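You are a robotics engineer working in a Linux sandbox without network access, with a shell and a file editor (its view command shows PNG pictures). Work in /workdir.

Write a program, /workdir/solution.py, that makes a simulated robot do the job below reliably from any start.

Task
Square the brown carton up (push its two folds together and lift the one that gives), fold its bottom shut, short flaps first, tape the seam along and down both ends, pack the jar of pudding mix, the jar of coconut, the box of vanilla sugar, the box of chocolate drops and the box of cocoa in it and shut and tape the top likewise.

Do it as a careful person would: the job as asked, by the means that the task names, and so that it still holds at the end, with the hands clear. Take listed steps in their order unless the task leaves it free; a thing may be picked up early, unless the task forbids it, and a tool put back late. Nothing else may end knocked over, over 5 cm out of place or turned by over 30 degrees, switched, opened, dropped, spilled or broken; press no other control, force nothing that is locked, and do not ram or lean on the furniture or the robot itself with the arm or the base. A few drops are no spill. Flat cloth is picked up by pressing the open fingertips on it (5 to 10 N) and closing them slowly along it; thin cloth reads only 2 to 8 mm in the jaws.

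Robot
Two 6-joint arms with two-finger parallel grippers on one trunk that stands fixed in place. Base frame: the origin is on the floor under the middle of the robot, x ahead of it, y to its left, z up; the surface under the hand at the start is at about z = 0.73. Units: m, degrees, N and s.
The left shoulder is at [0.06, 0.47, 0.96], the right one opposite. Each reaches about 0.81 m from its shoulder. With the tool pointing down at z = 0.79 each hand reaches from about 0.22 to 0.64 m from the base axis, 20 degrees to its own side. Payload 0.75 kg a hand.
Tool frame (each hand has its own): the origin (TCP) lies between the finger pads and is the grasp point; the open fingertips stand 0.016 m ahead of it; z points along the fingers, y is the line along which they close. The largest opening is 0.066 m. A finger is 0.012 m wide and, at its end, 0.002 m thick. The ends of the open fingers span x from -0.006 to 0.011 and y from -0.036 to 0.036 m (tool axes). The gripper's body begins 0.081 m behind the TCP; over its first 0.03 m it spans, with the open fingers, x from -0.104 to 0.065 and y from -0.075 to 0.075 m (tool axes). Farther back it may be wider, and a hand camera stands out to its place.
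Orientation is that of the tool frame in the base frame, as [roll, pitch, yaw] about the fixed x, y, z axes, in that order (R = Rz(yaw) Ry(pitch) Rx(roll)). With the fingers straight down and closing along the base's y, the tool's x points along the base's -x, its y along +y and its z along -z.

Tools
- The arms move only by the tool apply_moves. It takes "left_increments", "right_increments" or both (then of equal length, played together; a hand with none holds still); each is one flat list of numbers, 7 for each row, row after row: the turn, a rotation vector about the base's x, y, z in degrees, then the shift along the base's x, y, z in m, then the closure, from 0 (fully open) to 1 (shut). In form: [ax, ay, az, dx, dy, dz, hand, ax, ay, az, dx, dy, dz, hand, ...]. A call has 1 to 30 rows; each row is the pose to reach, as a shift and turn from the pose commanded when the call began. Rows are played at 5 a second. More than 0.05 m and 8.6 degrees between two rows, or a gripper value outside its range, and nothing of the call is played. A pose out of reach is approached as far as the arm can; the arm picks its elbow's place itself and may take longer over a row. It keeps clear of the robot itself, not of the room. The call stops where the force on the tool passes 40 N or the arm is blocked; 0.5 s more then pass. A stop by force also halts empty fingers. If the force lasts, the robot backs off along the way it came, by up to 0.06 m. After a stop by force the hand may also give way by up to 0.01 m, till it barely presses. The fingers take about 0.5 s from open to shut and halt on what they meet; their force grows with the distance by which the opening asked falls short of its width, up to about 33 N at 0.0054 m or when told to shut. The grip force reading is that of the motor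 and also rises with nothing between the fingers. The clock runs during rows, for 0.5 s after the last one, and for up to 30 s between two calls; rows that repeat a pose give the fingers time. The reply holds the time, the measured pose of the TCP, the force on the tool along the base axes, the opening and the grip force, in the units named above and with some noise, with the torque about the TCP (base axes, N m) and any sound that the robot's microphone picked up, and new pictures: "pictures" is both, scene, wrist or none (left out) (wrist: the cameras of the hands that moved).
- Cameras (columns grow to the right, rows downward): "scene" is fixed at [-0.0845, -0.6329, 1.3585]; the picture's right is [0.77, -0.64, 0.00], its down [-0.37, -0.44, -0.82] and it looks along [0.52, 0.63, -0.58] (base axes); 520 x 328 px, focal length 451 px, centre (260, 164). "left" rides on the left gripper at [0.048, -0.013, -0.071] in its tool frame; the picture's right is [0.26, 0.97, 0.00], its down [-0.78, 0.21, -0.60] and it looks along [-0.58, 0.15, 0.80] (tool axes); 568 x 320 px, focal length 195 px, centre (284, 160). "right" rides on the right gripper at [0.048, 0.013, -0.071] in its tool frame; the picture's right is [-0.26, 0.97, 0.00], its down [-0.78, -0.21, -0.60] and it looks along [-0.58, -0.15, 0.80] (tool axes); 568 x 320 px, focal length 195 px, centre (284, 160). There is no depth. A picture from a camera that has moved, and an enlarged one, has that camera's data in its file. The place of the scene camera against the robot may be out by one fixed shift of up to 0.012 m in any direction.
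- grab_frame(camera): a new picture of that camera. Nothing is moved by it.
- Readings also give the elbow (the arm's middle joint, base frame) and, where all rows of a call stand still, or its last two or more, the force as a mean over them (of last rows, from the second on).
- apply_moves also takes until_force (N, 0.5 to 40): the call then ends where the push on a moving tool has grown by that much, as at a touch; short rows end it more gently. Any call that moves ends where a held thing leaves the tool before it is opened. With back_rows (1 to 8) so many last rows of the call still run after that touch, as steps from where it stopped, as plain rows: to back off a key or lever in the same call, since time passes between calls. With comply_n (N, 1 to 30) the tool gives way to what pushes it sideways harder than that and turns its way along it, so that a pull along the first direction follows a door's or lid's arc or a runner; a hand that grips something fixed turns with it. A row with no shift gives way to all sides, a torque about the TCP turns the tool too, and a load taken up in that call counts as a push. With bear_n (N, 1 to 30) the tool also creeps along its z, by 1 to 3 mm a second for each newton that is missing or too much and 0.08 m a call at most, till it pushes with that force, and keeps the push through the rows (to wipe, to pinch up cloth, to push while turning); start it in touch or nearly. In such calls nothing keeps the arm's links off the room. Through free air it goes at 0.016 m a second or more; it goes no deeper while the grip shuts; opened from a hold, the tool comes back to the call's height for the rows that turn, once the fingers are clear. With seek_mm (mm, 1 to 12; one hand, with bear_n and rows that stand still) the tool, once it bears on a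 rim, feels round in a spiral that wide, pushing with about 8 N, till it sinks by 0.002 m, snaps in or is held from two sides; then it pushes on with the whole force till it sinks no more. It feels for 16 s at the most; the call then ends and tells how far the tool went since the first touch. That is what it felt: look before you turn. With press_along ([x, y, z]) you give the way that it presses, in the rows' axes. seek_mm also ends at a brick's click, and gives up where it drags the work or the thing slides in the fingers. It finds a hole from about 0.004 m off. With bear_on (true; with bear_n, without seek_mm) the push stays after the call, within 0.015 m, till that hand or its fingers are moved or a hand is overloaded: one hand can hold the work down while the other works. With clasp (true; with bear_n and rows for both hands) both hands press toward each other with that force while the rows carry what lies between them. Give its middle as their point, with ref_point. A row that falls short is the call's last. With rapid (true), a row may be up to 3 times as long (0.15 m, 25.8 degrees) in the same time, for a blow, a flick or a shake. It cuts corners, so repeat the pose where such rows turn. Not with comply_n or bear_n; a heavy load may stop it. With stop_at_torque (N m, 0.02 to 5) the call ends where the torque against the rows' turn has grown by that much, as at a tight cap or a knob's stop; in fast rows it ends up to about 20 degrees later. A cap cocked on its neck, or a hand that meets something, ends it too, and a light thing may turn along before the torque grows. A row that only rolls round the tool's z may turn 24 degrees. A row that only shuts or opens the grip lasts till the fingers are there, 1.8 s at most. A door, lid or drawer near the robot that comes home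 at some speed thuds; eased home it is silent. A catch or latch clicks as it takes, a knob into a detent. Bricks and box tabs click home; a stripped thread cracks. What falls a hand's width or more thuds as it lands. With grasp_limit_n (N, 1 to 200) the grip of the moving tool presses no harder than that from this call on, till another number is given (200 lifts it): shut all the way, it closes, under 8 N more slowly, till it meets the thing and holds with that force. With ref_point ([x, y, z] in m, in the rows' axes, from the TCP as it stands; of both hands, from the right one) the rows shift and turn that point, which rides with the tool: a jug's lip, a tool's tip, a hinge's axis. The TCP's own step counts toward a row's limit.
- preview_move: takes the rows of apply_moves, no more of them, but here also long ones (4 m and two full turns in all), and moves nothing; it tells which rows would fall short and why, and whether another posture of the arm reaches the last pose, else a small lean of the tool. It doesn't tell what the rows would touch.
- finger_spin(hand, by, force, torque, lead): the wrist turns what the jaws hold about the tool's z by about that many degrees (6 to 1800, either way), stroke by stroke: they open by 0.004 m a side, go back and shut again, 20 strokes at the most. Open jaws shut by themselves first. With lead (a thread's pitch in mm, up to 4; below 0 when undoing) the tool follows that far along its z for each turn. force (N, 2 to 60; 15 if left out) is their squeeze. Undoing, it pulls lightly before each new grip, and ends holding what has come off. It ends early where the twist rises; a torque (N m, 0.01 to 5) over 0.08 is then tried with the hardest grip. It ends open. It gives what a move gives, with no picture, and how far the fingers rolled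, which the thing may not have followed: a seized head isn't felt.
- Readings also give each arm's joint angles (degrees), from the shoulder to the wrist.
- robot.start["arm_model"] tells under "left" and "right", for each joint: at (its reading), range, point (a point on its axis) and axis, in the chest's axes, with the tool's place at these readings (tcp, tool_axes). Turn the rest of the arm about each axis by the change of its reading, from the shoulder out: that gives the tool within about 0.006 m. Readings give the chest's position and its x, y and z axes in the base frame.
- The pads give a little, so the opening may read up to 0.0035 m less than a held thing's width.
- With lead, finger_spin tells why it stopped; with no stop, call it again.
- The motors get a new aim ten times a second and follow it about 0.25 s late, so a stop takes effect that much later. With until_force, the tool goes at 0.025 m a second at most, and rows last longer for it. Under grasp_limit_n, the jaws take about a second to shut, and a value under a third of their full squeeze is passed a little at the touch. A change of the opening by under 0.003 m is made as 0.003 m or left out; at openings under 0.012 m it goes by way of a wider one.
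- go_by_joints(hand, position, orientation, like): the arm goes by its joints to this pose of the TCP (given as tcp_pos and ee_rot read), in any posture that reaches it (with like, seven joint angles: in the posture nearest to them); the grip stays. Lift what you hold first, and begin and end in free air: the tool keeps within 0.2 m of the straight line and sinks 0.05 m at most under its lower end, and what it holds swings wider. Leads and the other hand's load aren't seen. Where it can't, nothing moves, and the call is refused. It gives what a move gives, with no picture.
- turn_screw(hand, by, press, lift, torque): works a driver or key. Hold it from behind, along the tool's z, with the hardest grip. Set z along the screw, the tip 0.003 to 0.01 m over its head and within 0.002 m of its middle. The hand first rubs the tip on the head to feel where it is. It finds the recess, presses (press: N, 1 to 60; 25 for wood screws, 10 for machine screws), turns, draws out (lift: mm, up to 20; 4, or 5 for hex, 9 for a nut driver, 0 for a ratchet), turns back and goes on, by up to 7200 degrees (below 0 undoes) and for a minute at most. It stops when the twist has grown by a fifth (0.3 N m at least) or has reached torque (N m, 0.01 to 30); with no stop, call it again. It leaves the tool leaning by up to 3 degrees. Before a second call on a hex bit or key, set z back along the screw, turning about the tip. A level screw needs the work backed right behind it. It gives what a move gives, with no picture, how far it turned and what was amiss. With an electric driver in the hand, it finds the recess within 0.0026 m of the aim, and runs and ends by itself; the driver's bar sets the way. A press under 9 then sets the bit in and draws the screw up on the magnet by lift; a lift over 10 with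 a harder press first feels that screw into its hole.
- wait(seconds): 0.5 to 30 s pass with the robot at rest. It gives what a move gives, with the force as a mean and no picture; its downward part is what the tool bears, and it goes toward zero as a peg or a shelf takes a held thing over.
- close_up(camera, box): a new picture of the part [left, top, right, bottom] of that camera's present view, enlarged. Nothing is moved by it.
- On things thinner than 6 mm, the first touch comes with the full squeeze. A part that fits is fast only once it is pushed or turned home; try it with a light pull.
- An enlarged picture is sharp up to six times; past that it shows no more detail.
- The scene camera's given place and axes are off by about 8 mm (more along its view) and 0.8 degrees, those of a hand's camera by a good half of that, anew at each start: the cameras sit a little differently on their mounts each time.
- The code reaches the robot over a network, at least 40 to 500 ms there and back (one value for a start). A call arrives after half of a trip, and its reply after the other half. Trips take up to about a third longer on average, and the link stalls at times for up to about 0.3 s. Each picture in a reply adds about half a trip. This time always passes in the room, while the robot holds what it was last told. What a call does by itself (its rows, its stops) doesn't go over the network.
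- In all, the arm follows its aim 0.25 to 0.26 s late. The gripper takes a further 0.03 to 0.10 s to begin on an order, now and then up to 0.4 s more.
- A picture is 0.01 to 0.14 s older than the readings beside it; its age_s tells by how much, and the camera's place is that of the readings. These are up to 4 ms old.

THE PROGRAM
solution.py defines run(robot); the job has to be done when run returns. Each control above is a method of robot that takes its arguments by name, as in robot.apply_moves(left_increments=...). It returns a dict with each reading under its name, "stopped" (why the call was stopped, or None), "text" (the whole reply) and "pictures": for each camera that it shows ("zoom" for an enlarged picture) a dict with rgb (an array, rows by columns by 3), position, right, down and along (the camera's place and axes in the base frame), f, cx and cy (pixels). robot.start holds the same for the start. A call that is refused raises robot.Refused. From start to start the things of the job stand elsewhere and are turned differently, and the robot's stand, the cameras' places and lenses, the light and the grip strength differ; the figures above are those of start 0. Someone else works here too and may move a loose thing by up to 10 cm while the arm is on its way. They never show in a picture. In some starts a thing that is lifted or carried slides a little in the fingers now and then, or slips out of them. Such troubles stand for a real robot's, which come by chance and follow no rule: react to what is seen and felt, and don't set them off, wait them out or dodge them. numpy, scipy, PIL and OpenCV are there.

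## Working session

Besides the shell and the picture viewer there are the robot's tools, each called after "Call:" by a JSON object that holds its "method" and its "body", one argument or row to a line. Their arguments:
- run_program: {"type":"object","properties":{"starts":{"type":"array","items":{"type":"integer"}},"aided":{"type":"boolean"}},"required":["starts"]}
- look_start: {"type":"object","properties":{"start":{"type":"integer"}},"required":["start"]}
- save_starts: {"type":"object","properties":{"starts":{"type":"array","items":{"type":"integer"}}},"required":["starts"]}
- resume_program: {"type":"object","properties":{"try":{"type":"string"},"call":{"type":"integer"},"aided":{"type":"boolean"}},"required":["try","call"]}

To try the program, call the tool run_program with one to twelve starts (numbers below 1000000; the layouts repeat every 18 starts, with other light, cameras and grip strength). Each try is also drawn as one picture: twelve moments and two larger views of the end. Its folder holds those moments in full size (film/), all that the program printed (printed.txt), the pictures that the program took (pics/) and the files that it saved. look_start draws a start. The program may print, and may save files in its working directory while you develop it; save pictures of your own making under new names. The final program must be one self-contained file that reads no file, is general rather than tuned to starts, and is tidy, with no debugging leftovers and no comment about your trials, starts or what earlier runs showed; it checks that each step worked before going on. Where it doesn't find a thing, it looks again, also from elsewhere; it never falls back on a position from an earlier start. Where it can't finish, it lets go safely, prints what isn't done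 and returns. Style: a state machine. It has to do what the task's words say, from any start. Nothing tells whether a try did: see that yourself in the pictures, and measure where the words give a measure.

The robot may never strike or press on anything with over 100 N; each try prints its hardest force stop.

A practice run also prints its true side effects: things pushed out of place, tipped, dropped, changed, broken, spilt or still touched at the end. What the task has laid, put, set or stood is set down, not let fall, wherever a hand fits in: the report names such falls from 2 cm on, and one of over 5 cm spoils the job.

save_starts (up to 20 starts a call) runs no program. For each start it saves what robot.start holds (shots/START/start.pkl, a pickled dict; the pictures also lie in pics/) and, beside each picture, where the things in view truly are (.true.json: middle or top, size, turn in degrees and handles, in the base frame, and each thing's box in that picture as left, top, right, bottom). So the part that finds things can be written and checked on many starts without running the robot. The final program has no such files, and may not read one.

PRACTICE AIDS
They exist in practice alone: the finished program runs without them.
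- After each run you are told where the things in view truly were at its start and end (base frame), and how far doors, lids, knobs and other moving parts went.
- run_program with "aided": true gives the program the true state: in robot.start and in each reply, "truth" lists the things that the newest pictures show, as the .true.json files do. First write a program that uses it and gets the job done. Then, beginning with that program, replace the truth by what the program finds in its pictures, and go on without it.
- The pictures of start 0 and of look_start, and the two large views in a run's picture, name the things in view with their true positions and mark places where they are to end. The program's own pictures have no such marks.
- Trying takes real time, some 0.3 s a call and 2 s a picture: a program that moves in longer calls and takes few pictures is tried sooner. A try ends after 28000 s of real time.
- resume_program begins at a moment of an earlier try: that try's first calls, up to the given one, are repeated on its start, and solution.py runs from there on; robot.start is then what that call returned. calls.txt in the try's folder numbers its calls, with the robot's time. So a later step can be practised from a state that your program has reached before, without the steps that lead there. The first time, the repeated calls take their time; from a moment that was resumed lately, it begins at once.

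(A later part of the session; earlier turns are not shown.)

```bash
cd /workdir; cat dev.py hooks.py build.py lg.sh
```

```text
# ================= development hooks
import os, pickle, sys, time, types
np.set_printoptions(precision=3, suppress=True, linewidth=200)
_m = types.ModuleType('solmod'); sys.modules['solmod'] = _m
for _k, _v in list(globals().items()):
    if isinstance(_v, type) and _v.__module__ == Job.__module__: _v.__module__ = 'solmod'; setattr(_m, _k, _v)
class Spy:
    def __init__(s, robot): s.r = robot; s.n = 0; s.start = robot.start; s.Refused = robot.Refused; s.truth = {}; s.last = robot.start; s.note(robot.start); s.log = []
    def note(s, r):
        for t in r.get('truth') or []: s.truth[t['name']] = dict(t, at=s.n)
    def __getattr__(s, k):
        f = getattr(s.r, k)
        def g(**a):
            s.n += 1; r = f(**a); s.last = {**s.last, **r}; s.note(r)
            if r.get('stopped'): print('   STOP call', s.n, r['stopped'][:200])
            for l in r['text'].split('\n'):
                if 'as far as the arm can' in l and k != 'preview_move': print('   SHORT call', s.n, l[-200:])
            return r
        return g
def key(r): return np.r_[r['clock'] / 5, r['left_joint angles'], r['right_joint angles']]
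def save(job):
    spy = job.rig.robot; job.rig.wait(0.5); job.rig.robot = None; rd = job.rig.reading; job.rig.reading = {}
    pickle.dump((job, spy.n, spy.truth), open('/workdir/ck/' + '_'.join('%.1f' % v for v in key(spy.last)) + '.ck', 'wb')); job.rig.robot = spy; job.rig.reading = rd
def nearest(r):
    fs = [f for f in os.listdir('/workdir/ck') if f.endswith('.ck')]; d = [np.abs(np.array(f[:-3].split('_'), float) - key(r)) for f in fs]
    d = [e.max() + e[0] + e.sum() / 5 for e in d]; print('checkpoint distance', np.sort(d)[:2], 'clock', r['clock'])
    return '/workdir/ck/' + fs[int(np.argmin(d))]
exec(open('/workdir/hooks.py').read())
def run(robot):
    import traceback
    out = sys.stdout; sys.stdout = open('log.txt', 'w', buffering=1)
    try: run_(robot)
    except Exception: traceback.print_exc(file=sys.stdout, limit=-4)
    sys.stdout = out
def run_(robot):
    spy = Spy(robot); t0 = time.time()
    if robot.start['clock'] > 0:
        f = nearest(robot.start)
        old, spy.n, truth = pickle.load(open(f, 'rb')); spy.truth = {**truth, **spy.truth}; job = Job(spy)
        for o, n in ((old.rig, job.rig), (old, job)):
            for k, v in vars(n).items(): vars(o).setdefault(k, v)
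        job = old; job.rig.robot = spy; job.rig.reading = dict(robot.start); resumed(job)
    else: job = Job(spy)
    global JOB; JOB = job
    if 'experiment' in globals(): experiment(job)
    while job.state and job.state != STOP_AT:
        save(job); s = job.state; print(f'== {s} call {spy.n} t {spy.last["clock"]:.0f} real {time.time()-t0:.0f} cpu {time.process_time():.0f}', flush=True)
        job.step(); after(job, s)
    save(job); print(f'== END {job.state} call {spy.n} t {spy.last["clock"]:.0f} real {time.time()-t0:.0f} cpu {time.process_time():.0f}')
def resumed(job):
    if job.state is None: job.state = RESUME_AS
    if job.goods[0].name != goods()[0].name:
        g = job.goods; job.goods = [g[2], g[4], g[1], g[0], g[3]]
        for t, new in zip(job.goods, goods()):
            if t.name in job.rig.obstacles: job.rig.obstacles[new.name] = job.rig.obstacles.pop(t.name)
            t.name = new.name
    for t, fresh in zip(job.goods + [job.gun], goods() + [tape_gun()]): t.waist, t.balls, t.marks = fresh.waist, fresh.balls, fresh.marks
    for a in job.rig.arm.values():
        if not getattr(job, 'newfriction', False): a.bias = np.zeros(6)
    job.newfriction = True
    if hasattr(job, 'work_place') and not hasattr(job, 'folding_place'): job.folding_place = np.r_[job.work_place[:2], 105]
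def flap_truth(spy, fresh=6):
    o = {}
    for k, t in spy.truth.items():
        if 'now' in t and 'carton' in k and t['at'] > spy.n - fresh:
            w = k.split()[2:]
            if w[1] == 'wall': o['w'] = round(180 - t['now'], 1) if w[0] == 'back' else t['now']
            elif abs(t['now']) > 0.3: o[w[0][0] + w[1][0].upper()] = t['now']
    return o
def true_carton(spy, fresh=6):
    th = flap_truth(spy, 999).get('w', 2.)
    d = np.array([0, -cos(th), sin(th)]); n = np.array([0, sin(th), cos(th)]); h = Z * CARD; V = Y * 0.11; A = []; B = []
    M = {'front': (h / 2, -Z, 0.0505), 'back': (h * 1.5 + 0.15 * d, Z, 0.0505), 'left': (h + V + 0.075 * d + 0.00175 * n, n, 0.047), 'right': (h - V + 0.075 * d - 0.00175 * n, -n, 0.047)}
    for k, t in spy.truth.items():
        if 'now' in t and 'carton' in k and t['at'] > spy.n - fresh:
            w = k.split()[2:]; c, n, e = M[w[0]]
            if w[1] == 'wall': A.append(c); B.append(t['centre']); continue
            sg = 1 if w[1] == 'top' else -1
            A += [c + sg * e * X, c + sg * (e + 0.0375 * cos(t['now'])) * X - n * 0.0375 * sin(t['now'])]; B += [t['pivot'], t['centre']]
    if len(A) < 5: return None
    A = np.array(A); B = np.array(B); G = Rotation.align_vectors(B - B.mean(0), A - A.mean(0))[0].as_matrix(); C = B.mean(0) - G @ A.mean(0)
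    if abs(G[2, 0]) < 0.7: return np.r_[C[:2], heading(G[:, 0]), np.degrees(np.arccos(min(1, G[2, 2])))]
    mid = C + G @ (M['front'][0] + M['back'][0]) / 2
    return np.r_[mid[:2], (heading(G[:, 1]) - 45) % 180 + 45, np.degrees(np.arccos(min(1, abs(G[2, 0]))))]
def note(tag, *values, look=True):
    rig = JOB.rig; spy = rig.robot; s = ''
    if look and spy.truth and not OFFLINE:
        rig.call('grab_frame', camera='scene'); t = true_carton(spy, 1); s = ' '.join(f'{k}={v}' for k, v in sorted(flap_truth(spy, 1).items())) + f' at {t}'
    mm = lambda v: v if isinstance(v, str) else (np.asarray(v) * 1000).round(1) if np.abs(v).max() < 0.3 else np.round(v, 2)
    lag = [((rig.pose(h)[0] - rig.arm[h].p) * 1000).round() for h in HANDS]
    if tag == 'roll': return print('    ', f'#{spy.n}', *[str(mm(v)).replace('. ', ' ').replace('.]', ']').replace('  ', ' ') for v in [np.round(v, 3) if np.size(v) > 1 else v for v in values]])
    print('  ', tag, f'#{spy.n}', *map(mm, values), '|', s, '| lag', *lag, 'F', *[round(norm(rig.reading[h + '_wrist_force'])) for h in HANDS])
OFFLINE = False
def thing_error(spy, t):
    c = [v for k, v in spy.truth.items() if ('jar' if 'jar' in t.name else t.name.split()[-1]) in k]
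    if not c or t.place is None: return 'unknown'
    v = min(c, key=lambda v: norm(v['centre'][:2] - t.place[:2]))
    return f"{((t.place[:2] - v['centre'][:2]) * 1000).round()} {0 if 'jar' in t.name else wrap(t.place[2] - v['yaw'], 180):.1f} tilt {v['tilt']}"
_fit = fit; LAST = []
def fit(views, model, x, spread, colour, reaches):
    f = _fit(views, model, x, spread, colour, reaches); LAST.append(f)
    if len(x) > 20: print('calibration quality', round(f.quality, 2), 'L', f.x[3:9].round(1), (f.x[9:12]*1000).round(), 'R', f.x[15:21].round(1), (f.x[21:24]*1000).round())
    return f
def bare_views(views):
    for v in views: v.scores = {}; vars(v).pop('colours', None)
    return views
_find = Job.find_things
def find_things(job, views):
    pickle.dump((bare_views(views), job.carton, job.sight.errors, job.rig.robot.truth, job.rig.robot.log), open('survey.pkl', 'wb')); _find(job, views)
Job.find_things = find_things
_measure = Carton.measure
def measure(c, views, spread):
    LAST.clear(); was = c.numbers.copy(); good = _measure(c, views, spread); f = max(LAST, key=lambda f: f.quality); spy = JOB.rig.robot; t = true_carton(spy, 3) if spy.truth else None
    print('   measured', f'#{spy.n}', good, f'q {f.quality:.2f}/{len(LAST)}', f.x[:2], f.x[2:].round(1), 'doubt', (f.doubt[:2] * 1000).round(1), *(() if t is None else ('err', ((f.x[:3] - t[:3]) * [1000, 1000, 1]).round(1), ' '.join(f'{k}={v}' for k, v in sorted(flap_truth(spy, 3).items())))))
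    pickle.dump((bare_views(views), c.rest, was, spread, f), open(f'm{spy.n}.pkl', 'wb'))
    return good
Carton.measure = measure
_sees = Job.sees
def sees(job, thing, views, reach=0.16):
    LAST.clear(); was = thing.place; good = _sees(job, thing, views, reach); spy = job.rig.robot
    print('   sees', f'#{spy.n}', thing.name, good, f'q {LAST[0].quality:.2f}/{len(LAST)} moved', ((thing.place - was) * [1000, 1000, 1]).round(), 'err', thing_error(spy, thing))
    if len(LAST) > 1: pickle.dump((bare_views(views), thing, was), open(f's{spy.n}.pkl', 'wb'))
    return good
Job.sees = sees
_travel = Rig.travel
def travel(rig, goals, settle=0):
    _travel(rig, goals, 0)
    for h in goals: a = rig.arm[h]; rig.robot.log.append((h, a.q.copy(), rig.joints(h) - a.q, a.way.copy(), rig.reading[h + '_wrist_force']))
    for _ in range(settle): rig.settle(*goals)
Rig.travel = travel
def after(job, state):
    spy = job.rig.robot
    if state == 'survey' and spy.truth and job.state == 'clear':
        print('  ', '; '.join(f'{t.name.split()[-1]} {thing_error(spy, t)[:-7]}' for t in job.goods + [job.gun]))
        t = spy.truth.get('carton leaflet'); b = job.rig.obstacles['leaflet']
        print('   leaflet', (b.centre - b.axes @ [0.05, 0, 0.15])[:2], round(heading(b.axes[:, 0])), t and ((np.array(t['centre']) - Rz(t['yaw'] + 90)[:, 0] * 0.0965)[:2], t['yaw'] + 90), 'edge', round(job.edge, 3), job.opening_place, job.work_place, job.packing_place)

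_save = save
def save(job):
    _save(job); pickle.dump(job.rig.robot.log, open('travel.pkl', 'wb'))
RESUME_AS = 'splay'
_withdraw = Job.withdraw
def withdraw(job):
    if HALT: job.state = None
    else: _withdraw(job)
Job.withdraw = withdraw
HALT = True
def gun_in_hand(job):
    spy = job.rig.robot; job.rig.call('grab_frame', camera='right'); t = spy.truth.get('red tape gun')
    if t: p, R = job.rig.pose(RIGHT); G = R @ GUN_GRASP.goal.R.T; print('   gun off (gun axes)', ((np.array(t['centre']) - p - G @ (Z * 0.029 - GUN_GRASP.goal.p)) @ G * 1000).round(1), t['yaw'], t['tilt'], 'model', round(heading(G[:, 0])), round(np.degrees(np.arccos(G[2, 2]))), 'fresh', spy.n - t['at'])
_after = after
def after(job, state):
    _after(job, state)
    if state in ('hold_shut', 'tape') and not OFFLINE and job.rig.robot.truth: gun_in_hand(job)

def packed(job, thing):
    spy = job.rig.robot
    if OFFLINE or not spy.truth: return
    job.rig.call('grab_frame', camera='left'); job.rig.call('grab_frame', camera='scene'); t = true_carton(spy, 2); o = []
    for k, v in spy.truth.items():
        if ('jar' in k or 'box' in k) and v['at'] > spy.n - 2 and t is not None:
            p = (np.array(v['centre']) - on_table(*t[:2])) @ Rz(t[2])
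            if norm(p) < 0.15: o.append(f"{k.split()[-1]} {(p * 1000).round()} {wrap(v['yaw'] - t[2], 180):.0f} tilt {v['tilt']}")
    print('   packed', SLOTS[thing.name], '|', '; '.join(o), t)
import glob,sys
src='\n\n'.join(open(f).read() for f in sorted(glob.glob('/workdir/src/*.py')))
if len(sys.argv)>1 and sys.argv[1]=='final': open('/workdir/solution.py','w').write(src)
else:
    dev=open('/workdir/dev.py').read().replace("exec(open('/workdir/hooks.py').read())",open('/workdir/hooks.py').read())
    if len(sys.argv)>2: dev+=open('/workdir/'+sys.argv[2]).read()
    open('/workdir/solution.py','w').write(src+'\nSTOP_AT=%r\n'%(sys.argv[1] if len(sys.argv)>1 else None)+dev)
compile(open('/workdir/solution.py').read(),'solution.py','exec')
# lg.sh [lines] [width] [run]
n=${3:-$(ls -d /workdir/runs/* | tail -1 | sed 's/.*runs.//; s/_.*//')}
for d in /workdir/runs/${n}_*; do echo "### $(basename $d)"; cut -c1-${2:-200} $d/log.txt | tail -${1:-40}; done
```

```bash
cd /workdir; for n in 14 10 6 11 12 4; do echo "=== $n"; sed -n '/== position/,$p' runs/078_start$n/log.txt | grep -v "^     #" | cut -c1-200 | tail -n 22; done
```

```text
=== 14
== position call 135 t 244 real 399 cpu 13
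   measured #139 True q 0.82/1 [ 0.372 -0.263] [-0.   1.8] doubt [0.3 0.5] err [-2.9  1.8 -0. ] w=2.0
   STOP call 144 stopped in row 3 (right hand): the force on the tool passed its limit at 40 N (the readings are from after the stop); the commanded pose is now the measured one
position: stopped in row 3 (right hand): the force on the tool passed its limit at 40 N (the readings are from after the stop); the commanded pose is now the measured one
== END None call 145 t 263 real 426 cpu 14
=== 10
== position call 112 t 197 real 366 cpu 14
   measured #116 True q 0.79/1 [ 0.323 -0.135] [16.1  2.1] doubt [0.4 0.7] err [ 3.5 -1.8  0.5] w=2.0
== position call 123 t 218 real 397 cpu 14
   measured #127 True q 0.80/1 [ 0.428 -0.064] [1.2 2. ] doubt [0.4 0.4] err [ 1.1 -0.9  1. ] w=2.0
== pry call 128 t 224 real 406 cpu 15
   over #136 [-132.4   -6.2    5.8] 1.1 |  | lag [-2. -1. -0.] [ 2. -1.  3.] F 9 24
   pin #139 [-121.2   -5.     2.2] | w=2.0 at [ 0.427 -0.063  0.235  0.114] | lag [-0. -0. -1.] [ 2. -1.  3.] F 22 23
   lifted #141 | bB=-3.3 fB=-2.1 fT=1.3 lB=0.4 lT=-0.8 rB=6.6 w=41.0 at [ 0.429 -0.045  1.49  16.183] | lag [-2. -0. -1.] [ 1. -3. -0.] F 22 11
== judge_opening call 146 t 257 real 458 cpu 15
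   measured #150 True q 0.84/1 [ 0.429 -0.056] [ 0.2 13.3] doubt [0.5 0.5] err [ 1.7 -1.9  0.8] fT=1.3 lB=-0.5 lT=-0.7 rB=0.7 w=13.5
== squeeze call 151 t 263 real 467 cpu 15
== judge_opening call 159 t 307 real 544 cpu 15
   measured #163 True q 0.68/4 [ 0.431 -0.057] [ 0.8 79.8] doubt [0.7 0.8] err [3.4 2.6 0.2] fB=0.5 lB=-0.5 lT=-0.7 rB=0.7 rT=0.8 w=80.9
== squeeze call 164 t 312 real 554 cpu 16
== judge_opening call 172 t 353 real 627 cpu 16
   measured #176 True q 0.65/4 [ 0.429 -0.061] [ 1.5 82.2] doubt [0.7 0.7] err [3.5 2.1 0.3] fB=0.5 lB=-0.5 lT=-0.7 rB=0.7 rT=0.8 w=83.8
== squeeze call 177 t 358 real 635 cpu 16
   STOP call 181 stopped in row 6 (left hand): the force on the tool passed its limit at 40 N (the readings are from after the stop); the commanded pose is now the measured one
squeeze: stopped in row 6 (left hand): the force on the tool passed its limit at 40 N (the readings are from after the stop); the commanded pose is now the measured one
== END None call 182 t 367 real 649 cpu 16
=== 6
   measured #104 True q 0.80/1 [ 0.478 -0.088] [8.8 1.9] doubt [0.3 0.5] err [-0.5 -6.3 -0.9] w=2.0
== position call 111 t 209 real 350 cpu 12
   measured #115 True q 0.78/1 [ 0.435 -0.093] [-0.   2.1] doubt [0.3 0.4] err [-0.8 -5.8 -0.8] w=2.0
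== pry call 116 t 215 real 358 cpu 12
   over #124 [-131.2   -3.2    5. ] -0.3 |  | lag [-1.  2. -1.] [ 2. -1.  2.] F 19 19
   pin #127 [-120.3   -2.2    2.5] | w=2.0 at [ 0.439 -0.087 -0.279  0.11 ] | lag [ 1.  3. -1.] [ 2. -1.  2.] F 20 16
   lifted #129 | bB=-3.6 fB=-5.0 fT=1.9 lT=-0.6 w=41.5 at [ 0.441 -0.069  0.141 22.237] | lag [-1.  2. -1.] [-0. -1. -2.] F 23 12
== judge_opening call 134 t 248 real 412 cpu 12
   measured #138 True q 0.82/1 [ 0.437 -0.088] [-0.7 14. ] doubt [0.4 0.4] err [-1.2 -7.4 -0.2] bB=0.6 fT=1.3 lT=-0.6 w=13.8
== squeeze call 139 t 253 real 420 cpu 12
== judge_opening call 148 t 298 real 499 cpu 12
   measured #152 True q 0.89/1 [ 0.441 -0.09 ] [ 0.1 80.3] doubt [0.4 0.7] err [-0.5 -4.2 -0.4] bB=0.6 lT=-0.6 rT=0.9 w=80.6
== squeeze call 153 t 303 real 508 cpu 12
== judge_opening call 161 t 344 real 571 cpu 13
   measured #165 True q 0.89/1 [ 0.44  -0.093] [ 0.2 80.2] doubt [0.4 0.7] err [-0.3 -3.7 -0.3] bB=0.6 lT=-0.6 rT=0.8 w=80.7
== squeeze call 166 t 349 real 580 cpu 13
== judge_opening call 174 t 389 real 634 cpu 13
   measured #178 True q 0.87/1 [ 0.438 -0.098] [ 0.  80.9] doubt [0.4 0.7] err [-0.9 -4.2 -0.3] bB=0.6 lT=-0.6 rT=0.8 w=81.0
== squeeze call 179 t 394 real 642 cpu 13
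== judge_opening call 187 t 434 real 698 cpu 13
   measured #191 True q 0.89/1 [ 0.438 -0.103] [-0.  80.9] doubt [0.4 0.7] err [-0.7 -3.7 -0.4] bB=0.6 lT=-0.5 rT=0.8 w=81.3
== END None call 192 t 440 real 707 cpu 14
=== 11
   measured #103 True q 0.77/1 [ 0.468 -0.101] [9.3 1.6] doubt [0.3 0.4] err [-4.4 -2.  -0.2] w=2.0
== position call 110 t 214 real 371 cpu 12
   measured #114 True q 0.78/1 [ 0.431 -0.131] [0.  1.5] doubt [0.3 0.4] err [-4.5 -2.2 -0.2] w=2.0
== pry call 115 t 221 real 380 cpu 12
   over #123 [-130.8   -4.2    4.2] 0.6 |  | lag [-1.  1. -2.] [ 2. -2.  3.] F 4 21
   pin #126 [-120.1   -4.6    2.5] | w=2.0 at [ 0.438 -0.129 -0.588  0.117] | lag [ 1.  0. -0.] [ 2. -2.  3.] F 19 19
   lifted #128 | bB=-3.1 fB=-4.8 fT=1.8 lT=-0.4 rB=6.6 w=43.1 at [ 0.44  -0.111  0.618 16.794] | lag [-0.  1. -1.] [-0. -2. -1.] F 20 12
== judge_opening call 133 t 256 real 436 cpu 12
   measured #137 True q 0.77/1 [ 0.432 -0.129] [-0.6 15.2] doubt [0.4 0.4] err [-4.7 -4.7  0.2] bB=0.7 fT=1.3 lB=-0.4 lT=-0.4 w=15.0
== squeeze call 138 t 261 real 446 cpu 13
== judge_opening call 147 t 307 real 519 cpu 13
   measured #151 True q 0.72/1 [ 0.435 -0.134] [ 0.2 80. ] doubt [0.5 0.7] err [-4.3 -0.5  0.2] bB=0.7 lB=-0.4 lT=-0.4 rT=0.6 w=79.5
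== squeeze call 152 t 313 real 527 cpu 13
== judge_opening call 160 t 354 real 592 cpu 13
   measured #164 True q 0.71/1 [ 0.434 -0.141] [-0.  82.5] doubt [0.5 0.8] err [-4.4 -0.5  0.4] bB=0.7 lT=-0.4 rT=0.6 w=82.0
== squeeze call 165 t 360 real 601 cpu 13
== judge_opening call 173 t 402 real 655 cpu 14
   measured #177 True q 0.71/1 [ 0.433 -0.149] [-0.3 82.7] doubt [0.5 0.7] err [-4.4 -0.   0.3] bB=0.7 lT=-0.4 rT=0.6 w=82.4
== squeeze call 178 t 408 real 664 cpu 14
== judge_opening call 186 t 448 real 723 cpu 14
   measured #190 True q 0.72/1 [ 0.432 -0.157] [-0.5 85.6] doubt [0.5 0.8] err [-4.4 -0.5  0.4] bB=0.6 lT=-0.4 rT=0.6 w=85.3
== END None call 191 t 454 real 733 cpu 14
=== 12
   lifted #155 | bB=-3.1 fB=-4.2 fT=1.6 lT=-0.5 w=43.8 at [ 0.433 -0.141  1.144  1.664] | lag [-0.  0. -0.] [-1. -1. -2.] F 24 13
== judge_opening call 160 t 296 real 502 cpu 13
   measured #164 True q 0.80/1 [ 0.43  -0.145] [-1.1 16.2] doubt [0.4 0.4] err [-2.5 -7.8 -1. ] bB=0.6 fB=-0.4 fT=1.3 lB=-0.7 lT=-0.5 w=15.3
== squeeze call 165 t 302 real 512 cpu 14
== judge_opening call 173 t 345 real 586 cpu 14
   measured #177 True q 0.78/1 [ 0.434 -0.149] [-1.2 80.9] doubt [0.6 0.8] err [-1.8 -5.8 -1.7] bB=0.5 fT=1.1 lB=-0.6 lT=-0.5 rB=0.4 w=81.8
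== squeeze call 178 t 351 real 594 cpu 14
== judge_opening call 186 t 391 real 659 cpu 14
   measured #190 True q 0.78/1 [ 0.433 -0.154] [-1.8 81.2] doubt [0.6 0.9] err [-1.9 -5.7 -1.5] bB=0.5 lB=-0.6 lT=-0.5 rB=0.4 w=82.1
== squeeze call 191 t 396 real 667 cpu 14
== judge_opening call 199 t 437 real 734 cpu 14
   measured #203 True q 0.76/1 [ 0.431 -0.159] [-2.6 81.4] doubt [0.6 0.9] err [-1.8 -5.4 -1.5] bB=0.5 lB=-0.6 lT=-0.5 rB=0.4 w=82.5
== squeeze call 204 t 442 real 744 cpu 15
== judge_opening call 213 t 483 real 821 cpu 15
   measured #217 True q 0.72/1 [ 0.428 -0.172] [-4.  91.5] doubt [0.7 0.9] err [-2.1 -6.1 -1.6] bB=0.5 lB=-0.6 lT=-0.5 rB=0.4 rT=0.6 w=92.7
== stand call 218 t 488 real 830 cpu 15
   merits #219 [   22.    33.    31. -1099. -1101. -1103.    34.    32.    30. -1100. -1102. -1104. -1102. -1104. -1106. -1102. -1104. -1106.] |  | lag [ 0. -0. -1.] [-1. -0. -0.] F 11 8
   pinch #225 3.5 | bB=-7.8 lB=-0.6 lT=-0.5 rB=0.4 rT=0.6 w=91.8 at [ 0.443 -0.167 -0.263  2.694] | lag [-1.  1. -2.] [0. 1. 0.] F 7 10
   hanging #228 | bB=-0.4 lB=-0.6 rB=0.4 w=96.8 at [  0.468  -0.138 105.813  21.924] | lag [-2.  1. -1.] [ 7.  2. 39.] F 6 20
   STOP call 229 stopped in row 3 (right hand): the force on the tool passed its limit at 40 N (the readings are from after the stop); the commanded pose is now the measured one
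stand: stopped in row 3 (right hand): the force on the tool passed its limit at 40 N (the readings are from after the stop); the commanded pose is now the measured one
== END None call 230 t 511 real 870 cpu 15
=== 4
== pry call 137 t 264 real 439 cpu 13
   over #145 [-131.2   -5.8    9.7] -0.0 |  | lag [-1. -1.  4.] [ 1. -0.  2.] F 10 18
   pin #148 [-119.8   -3.     2.5] | lB=0.5 w=2.0 at [ 0.433 -0.146 -0.004  0.104] | lag [ 1.  2. -0.] [ 1. -0.  2.] F 23 17
   lifted #150 | bB=-3.4 fB=-4.5 fT=1.8 lT=-0.5 rB=7.1 w=43.5 at [ 0.434 -0.144  0.329  1.768] | lag [-1.  1. -1.] [-0.  0. -2.] F 22 12
== judge_opening call 155 t 300 real 503 cpu 13
   measured #159 True q 0.73/1 [ 0.433 -0.149] [-1.7 16. ] doubt [0.5 0.4] err [-0.9 -8.2 -1. ] bB=0.7 fB=-0.4 fT=1.3 lB=-0.8 lT=-0.5 w=15.3
== squeeze call 160 t 307 real 515 cpu 13
== judge_opening call 169 t 353 real 593 cpu 13
   measured #173 True q 0.71/1 [ 0.439 -0.153] [-1.6 80.4] doubt [0.6 0.8] err [ 0.8 -6.6 -0.9] bB=0.7 lB=-0.8 lT=-0.5 rT=0.7 w=80.4
== squeeze call 174 t 359 real 602 cpu 13
== judge_opening call 182 t 400 real 661 cpu 13
   measured #186 True q 0.69/4 [ 0.438 -0.162] [-2.4 81.5] doubt [0.7 0.8] err [ 0.7 -6.6 -0.9] bB=0.6 lB=-0.8 lT=-0.4 rT=0.7 w=81.5
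== squeeze call 187 t 406 real 670 cpu 14
== judge_opening call 196 t 448 real 739 cpu 14
   measured #200 True q 0.72/1 [ 0.435 -0.179] [-4.  93.3] doubt [0.7 0.6] err [ 0.4 -6.8 -0.7] bB=0.6 lB=-0.7 lT=-0.4 rT=0.7 w=92.7
== stand call 201 t 455 real 748 cpu 14
   merits #202 [   21.    33.    31. -1099. -1101. -1103.    34.    32.    30. -1100. -1102. -1104. -1102. -1104. -1106. -1102. -1104. -1106.] |  | lag [ 1. -3. -1.] [-1. -2. -2.] F 11 6
   pinch #207 3.6 | bB=-8.4 lB=-0.7 lT=-0.4 rT=0.7 w=91.9 at [ 0.446 -0.173 -2.396  2.268] | lag [-1. -2. -2.] [1. 0. 1.] F 8 9
   hanging #210 | bB=0.7 lB=-0.7 lT=-0.4 w=91.2 at [  0.411  -0.146 105.896   0.335] | lag [-1. -1. -2.] [ 1. -2.  4.] F 7 23
   SHORT call 212 right hand out of reach, approached as far as the arm can: row 1 (row 1: the arm can't take that pose from this posture; short by 0.0 m and 3.0 degrees)
stand: a pose was out of reach
== END None call 213 t 481 real 800 cpu 15
```

```bash
cd /workdir; for n in 8 16; do echo "=== $n"; tail -n 14 runs/078_start$n/log.txt | cut -c1-200; done; for n in 0 1 2 4 5 6 8 10 11 12 14 16; do echo -n "$n: "; grep leaflet runs/078_start$n/log.txt | cut -c1-200; done; ls runs/078_start1 runs/078_start1/pics | head -60
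```

```text
=== 8
     #319 [86 10] 65 [85 -0 14] [ 2 -3 9] [ 0 -8] 22.6 heard: rip
     #320 [108 10] 65 [107  0 14] [ 2 -3 9] [ 0 -8] 22.6 heard: rip
     #323 [112 24] 60 [119 -1 28] [-2 -3 7] [0 0] 21.6 heard: rip
     #324 [136 20] 30 [137 -1 20] [-3 -2 7] [0 0] 21.6 
     #325 [132 -8] 30 [124 -4 11] [2 1 1] [0 0] 21.8 heard: rip
     #326 [122 -8] 30 [106  1  9] [ 2 0 -5] [-7 0] 22.1 heard: rip
     #327 [122 -24] 30 [100 -1  0] [ 2  1 -11] [-8 0] 22.9 
     #328 [122 -40] 30 [ 97 -2 -15] [ 2  2 -17] [-8 0] 25.5 
     #329 [122 -56] 30 [ 96 -3 -33] [ 2  4 -23] [-8 0] 28.6 
     #330 [122 -60] 52 [ 81 -6 -38] [ 2  8 -29] [-8 0] 32.8 
   STOP call 331 stopped in row 4 (right hand): the arm was blocked; the commanded pose is now the measured one
tape: stopped in row 4 (right hand): the arm was blocked; the commanded pose is now the measured one
   gun off (gun axes) [-5.2 10.2 15.7] -44.0 61 model -30 84 fresh 0
== END None call 333 t 646 real 1131 cpu 19
=== 16
   released #312 | bB=90.2 bT=1.1 fB=90.2 lB=89.9 lT=-0.5 rB=89.9 w=87.5 at [  0.395  -0.112 173.745  87.463] | lag [-1.  3. -1.] [-3. -1. -1.] F 16 14
== tip_over call 313 t 604 real 1060 cpu 16
   measured #317 True q 0.74/1 [ 0.408 -0.029] [174.1  -5.4  -0.    0.    0.    0.2] doubt [0.6 0.8] err [12.4 82.9  0.3] bB=90.2 bT=1.1 fB=90.2 lB=89.9 lT=-0.5 rB=89.9 rT=0.7 w=87.5
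   best #317 16.26 40 -15 -1 |  | lag [-2. -0. -3.] [-1.  0. -0.] F 7 4
   best #317 15.03 40 -60 1 |  | lag [-2. -0. -3.] [-1.  0. -0.] F 7 4
   clasped #322 | bT=1.1 fB=90.2 lT=-0.5 rB=89.9 rT=0.7 w=87.5 at [  0.399  -0.112 173.391  89.366] | lag [ 3.  3. -1.] [ 3. -4. -2.] F 18 20
   turned #324 | bT=1.1 fB=90.2 lT=-0.4 rB=89.9 rT=1.3 w=87.5 at [  0.293  -0.011 145.261  94.72 ] | lag [ 4.  4. -2.] [ 1. -1.  2.] F 21 20
   released #326 | bT=1.1 fB=90.1 rB=89.8 rT=1.2 w=87.5 at [  0.292  -0.018 146.379  87.438] | lag [ 1.  1. -1.] [ 2. -2. -2.] F 20 13
== splay call 327 t 632 real 1111 cpu 17
   measured #332 False q 0.46/4 [0.295 0.086] [143.4   0.4   0.   -0.5   0.    1.6] doubt [1.6 1.4] err [  3.7 104.1  -2.9] bB=90.1 bT=1.1 fB=90.1 rB=89.8 rT=1.2 w=87.5
   measured #336 False q 0.39/4 [0.289 0.088] [146.3  -1.3   0.   -4.6 -17.8  -6. ] doubt [1.2 1.2] err [ -3.  106.2  -0. ] bB=90.1 bT=1.1 fB=90.1 lB=89.8 rB=89.8 rT=1.2 w=87.5
   measured #340 False q 0.42/4 [0.288 0.087] [146.1  -1.6  10.8  -4.8 -17.1  -1. ] doubt [0.9 0.8] err [ -3.5 105.6  -0.3] bB=90.1 bT=1.1 fB=90.1 lB=89.8 rT=1.2 w=87.5
splay: the carton cannot be made out
== END None call 341 t 648 real 1142 cpu 19
0:    leaflet [ 0.656 -0.195] 1 (array([ 0.657, -0.19 ]), 0.0) edge 0.232 [ 0.43  -0.127  0.   ] [  0.41  -0.13 150.  ] [  0.37    0.028 140.   ]
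1:    leaflet [ 0.635 -0.334] -6 (array([ 0.632, -0.332]), -7.0) edge 0.188 [ 0.43 -0.15  0.  ] [  0.41  -0.15 150.  ] [  0.37    0.028 140.   ]
2:    leaflet [ 0.708 -0.146] 1 (array([ 0.708, -0.14 ]), 0.0) edge 0.288 [ 0.448 -0.079  0.   ] [  0.423  -0.13  150.   ] [  0.418   0.066 140.   ]
4:    leaflet [ 0.611 -0.301] -2 (array([ 0.607, -0.29 ]), 0.0) edge 0.184 [ 0.43 -0.15  0.  ] [  0.41  -0.15 150.  ] [  0.37    0.028 140.   ]
5:    leaflet [ 0.624 -0.14 ] -7 None edge 0.148 [ 0.43 -0.11  0.  ] [  0.41  -0.13 150.  ] [  0.37    0.028 140.   ]
6:    leaflet [ 0.741 -0.171] 7 None edge 0.216 [ 0.43 -0.09  0.  ] [  0.41  -0.13 150.  ] [  0.37    0.028 140.   ]
8:    leaflet [ 0.717 -0.191] -5 None edge 0.244 [ 0.43  -0.133  0.   ] [  0.41   -0.133 150.   ] [  0.374   0.031 140.   ]
10:    leaflet [ 0.667 -0.149] 3 None edge 0.124 [ 0.43 -0.06  0.  ] [  0.41  -0.13 150.  ] [  0.37    0.028 140.   ]
11:    leaflet [ 0.658 -0.194] 0 (array([ 0.657, -0.19 ]), 0.0) edge 0.232 [ 0.43  -0.131  0.   ] [  0.41   -0.131 150.   ] [  0.37    0.028 140.   ]
12:    leaflet [ 0.69  -0.199] -12 (array([ 0.69 , -0.186]), -13.0) edge 0.184 [ 0.43 -0.15  0.  ] [  0.41  -0.15 150.  ] [  0.37    0.028 140.   ]
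14:    leaflet [ 0.608 -0.339] 1 (array([ 0.607, -0.34 ]), 0.0) edge 0.184 [ 0.43 -0.15  0.  ] [  0.41  -0.15 150.  ] [  0.37    0.028 140.   ]
16:    leaflet [ 0.719 -0.111] 16 None edge 0.14 [ 0.43 -0.13  0.  ] [  0.41  -0.13 150.  ] [  0.37    0.028 140.   ]
runs/078_start1:
calls.txt
film
film.png
log.txt
pics
printed.txt
solution.py
survey.pkl
travel.pkl

runs/078_start1/pics:
000_left.json
000_left.png
000_right.json
000_right.png
000_scene.json
000_scene.png
006_scene.json
006_scene.png
007_left.json
007_left.png
008_right.json
008_right.png
010_right.json
010_right.png
014_right.json
014_right.png
017_right.json
017_right.png
019_right.json
019_right.png
023_right.json
023_right.png
025_right.json
025_right.png
028_right.json
028_right.png
030_left.json
030_left.png
033_left.json
033_left.png
035_left.json
035_left.png
039_left.json
039_left.png
041_left.json
041_left.png
044_left.json
044_left.png
046_left.json
046_left.png
049_left.json
049_left.png
054_left.json
054_left.png
073_left.json
073_left.png
089_left.json
089_left.png
```

```bash
cd /workdir; sed -n '140,149p' runs/078_start6/calls.txt | cut -c1-250; echo; sed -n '204,214p' runs/078_start12/calls.txt | cut -c1-250; echo
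```

```text
140 255.8 s apply_moves
141 256.7 s apply_moves
142 258.4 s apply_moves
143 260.0 s apply_moves
144 266.8 s apply_moves
145 268.6 s apply_moves
146 293.3 s wait
147 297.0 s apply_moves
148 298.1 s wait
149 301.3 s apply_moves

204 442.0 s wait
205 444.8 s apply_moves
206 445.7 s apply_moves
207 447.4 s apply_moves
208 449.3 s apply_moves
209 452.6 s apply_moves
210 453.5 s apply_moves
211 478.1 s wait
212 481.8 s apply_moves
213 483.0 s wait
214 486.4 s apply_moves

--
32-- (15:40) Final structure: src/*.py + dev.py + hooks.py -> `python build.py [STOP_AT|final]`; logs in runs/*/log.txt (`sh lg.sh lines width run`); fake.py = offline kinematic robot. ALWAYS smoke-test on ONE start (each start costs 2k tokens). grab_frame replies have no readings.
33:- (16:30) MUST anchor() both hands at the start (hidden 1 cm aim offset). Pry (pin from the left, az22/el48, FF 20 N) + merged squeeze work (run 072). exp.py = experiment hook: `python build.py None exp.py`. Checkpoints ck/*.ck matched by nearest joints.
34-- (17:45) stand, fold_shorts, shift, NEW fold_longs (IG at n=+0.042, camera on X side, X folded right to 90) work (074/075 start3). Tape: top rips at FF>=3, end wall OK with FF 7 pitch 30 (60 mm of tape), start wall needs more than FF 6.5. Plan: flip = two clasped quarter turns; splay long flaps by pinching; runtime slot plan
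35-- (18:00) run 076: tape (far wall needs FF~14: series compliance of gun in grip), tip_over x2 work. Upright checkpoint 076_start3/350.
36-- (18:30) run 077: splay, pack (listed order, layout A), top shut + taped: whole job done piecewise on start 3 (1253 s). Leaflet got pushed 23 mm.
```

View /workdir/runs/078_start12/film.png

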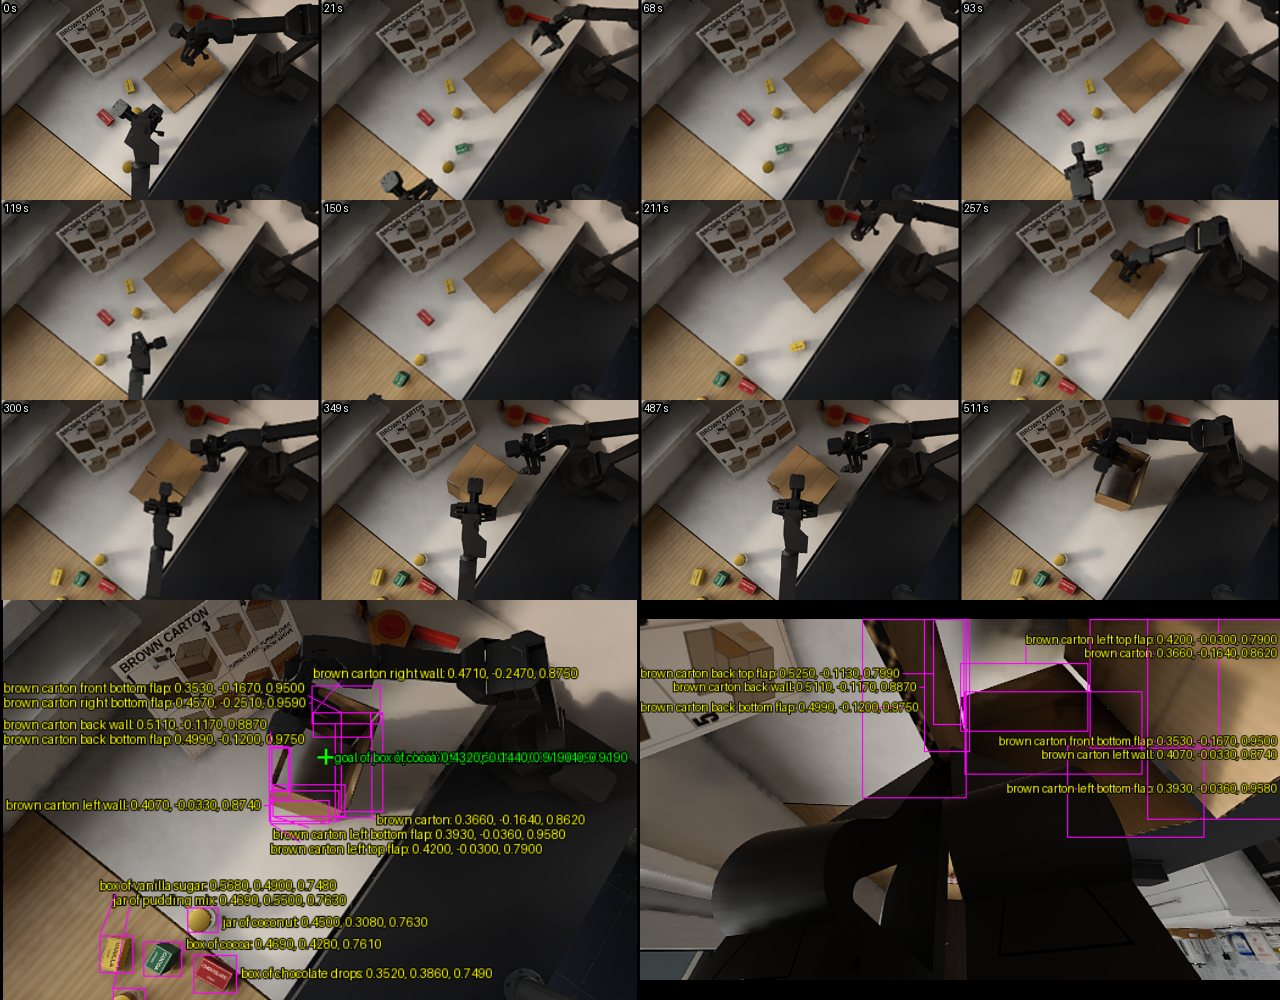

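```bash
cd /workdir; cat fake.py; cat t18.py; ls ck | wc -l; ls -t ck | head -400 | awk -F_ '{c=$1*5; if ((c>509&&c<513)||(c>479&&c<483)||(c>261&&c<264)) print c, $0}'
```

```text
"""kinematic stand-in for the robot, to catch plain errors offline"""
import pickle,numpy as np,solution as S
from scipy.spatial.transform import Rotation
class Fake:
    class Refused(Exception): pass
    def __init__(s,start=0):
        s.start=pickle.load(open(f'/workdir/shots/{start}/start.pkl','rb')); s.r=dict(s.start); s.cmd={h:(np.array(s.r[h+'_tcp_pos']),Rotation.from_euler('xyz',s.r[h+'_ee_rot'],degrees=True).as_matrix()) for h in S.HANDS}; s.q={h:np.delete(s.r[h+'_joint angles'],2) for h in S.HANDS}
    def apply_moves(s,pictures=None,**a):
        for h in S.HANDS:
            if h+'_increments' not in a: continue
            rows=np.reshape(a[h+'_increments'],(-1,7)); p0,R0=s.cmd[h]
            for w in rows: p,R=p0+w[3:6],S.turn(w[:3])@R0; s.q[h]=S.follow(h,p,R,s.q[h])
            s.cmd[h]=p,R; s.r.update({h+'_tcp_pos':p,h+'_ee_rot':Rotation.from_matrix(R).as_euler('xyz',degrees=True),h+'_joint angles':np.insert(s.q[h],2,0),h+'_opening':(1-w[6])*0.066})
        s.r['clock']+=len(rows)/5+0.8; return dict(s.r)
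    def go_by_joints(s,hand,position,orientation,like): return dict(s.r)
    def wait(s,seconds): s.r['clock']+=seconds; return dict(s.r)
    def grab_frame(s,camera):
        pic=dict(s.start['pictures'][camera])
        if camera!='scene': p,A=S.lens_pose(camera,s.q[camera],np.zeros(12)); pic.update(position=p,right=A[0],down=A[1],along=A[2])
        s.r['clock']+=0.4; return dict(s.r,pictures={camera:pic})
from fake import *
import time,sys
S.OFFLINE=True
views,c,err,truth,log=pickle.load(open('runs/067_start7/survey.pkl','rb'))
f=Fake(7); j=S.JOB=S.Job(S.Spy(f)); j.rig.robot.truth=truth; j.carton=S.Carton('lying',[*c,2]); t=time.time()
S._find(j,views); j.choose_places(); j.state='clear'; S.after(j,'survey'); print(time.time()-t)
S.Job.sees=lambda *a:True; S.Carton.measure=lambda *a:True; S.Job.check_hold=lambda *a:None
g=S.Rig.grip; S.Rig.grip=lambda r,h,w,**k:g(r,h,w)*0+(0.022 if j.state=='fetch_gun' else 0.047)
S.Job.check_flat=lambda *a:None
S.GIVE*=0; S.SAG*=0; S.FRICTION*=0; S.MORE_FRICTION*=0
while j.state: s=j.state; t=time.time(); j.step(); print(s,round(f.r['clock']),round(time.time()-t,1),[round(S.margin(j.rig.arm[h].q)) for h in S.HANDS],j.rig.arm['right'].q.round())
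313
511.5 102.3_5.9_-19.5_0.0_124.7_-1.5_66.8_7.2_34.1_32.2_0.0_54.6_15.7_78.9_-73.2.ck
482 96.4_51.7_32.3_0.0_60.9_18.5_57.1_19.6_18.3_16.1_0.0_87.0_36.5_78.1_-50.1.ck
481 96.2_7.9_-19.7_0.0_124.6_-3.6_65.5_7.9_33.2_34.7_0.0_55.6_17.6_81.3_-74.0.ck
261.5 52.3_60.5_34.8_0.0_74.1_-1.0_39.3_-2.0_34.1_-11.7_0.0_129.9_-2.0_41.8_-1.3.ck
262.5 52.5_5.8_-19.7_0.0_124.2_2.3_64.5_10.5_21.8_23.5_0.0_123.9_-3.3_30.7_23.1.ck
262.5 52.5_58.9_35.5_0.0_63.3_-2.6_61.7_-3.9_39.4_-4.2_0.0_121.5_1.1_46.2_-1.7.ck
510 102.0_52.6_29.2_0.0_64.2_11.2_44.9_9.4_35.2_-13.1_0.0_116.0_26.6_40.3_-37.2.ck
```

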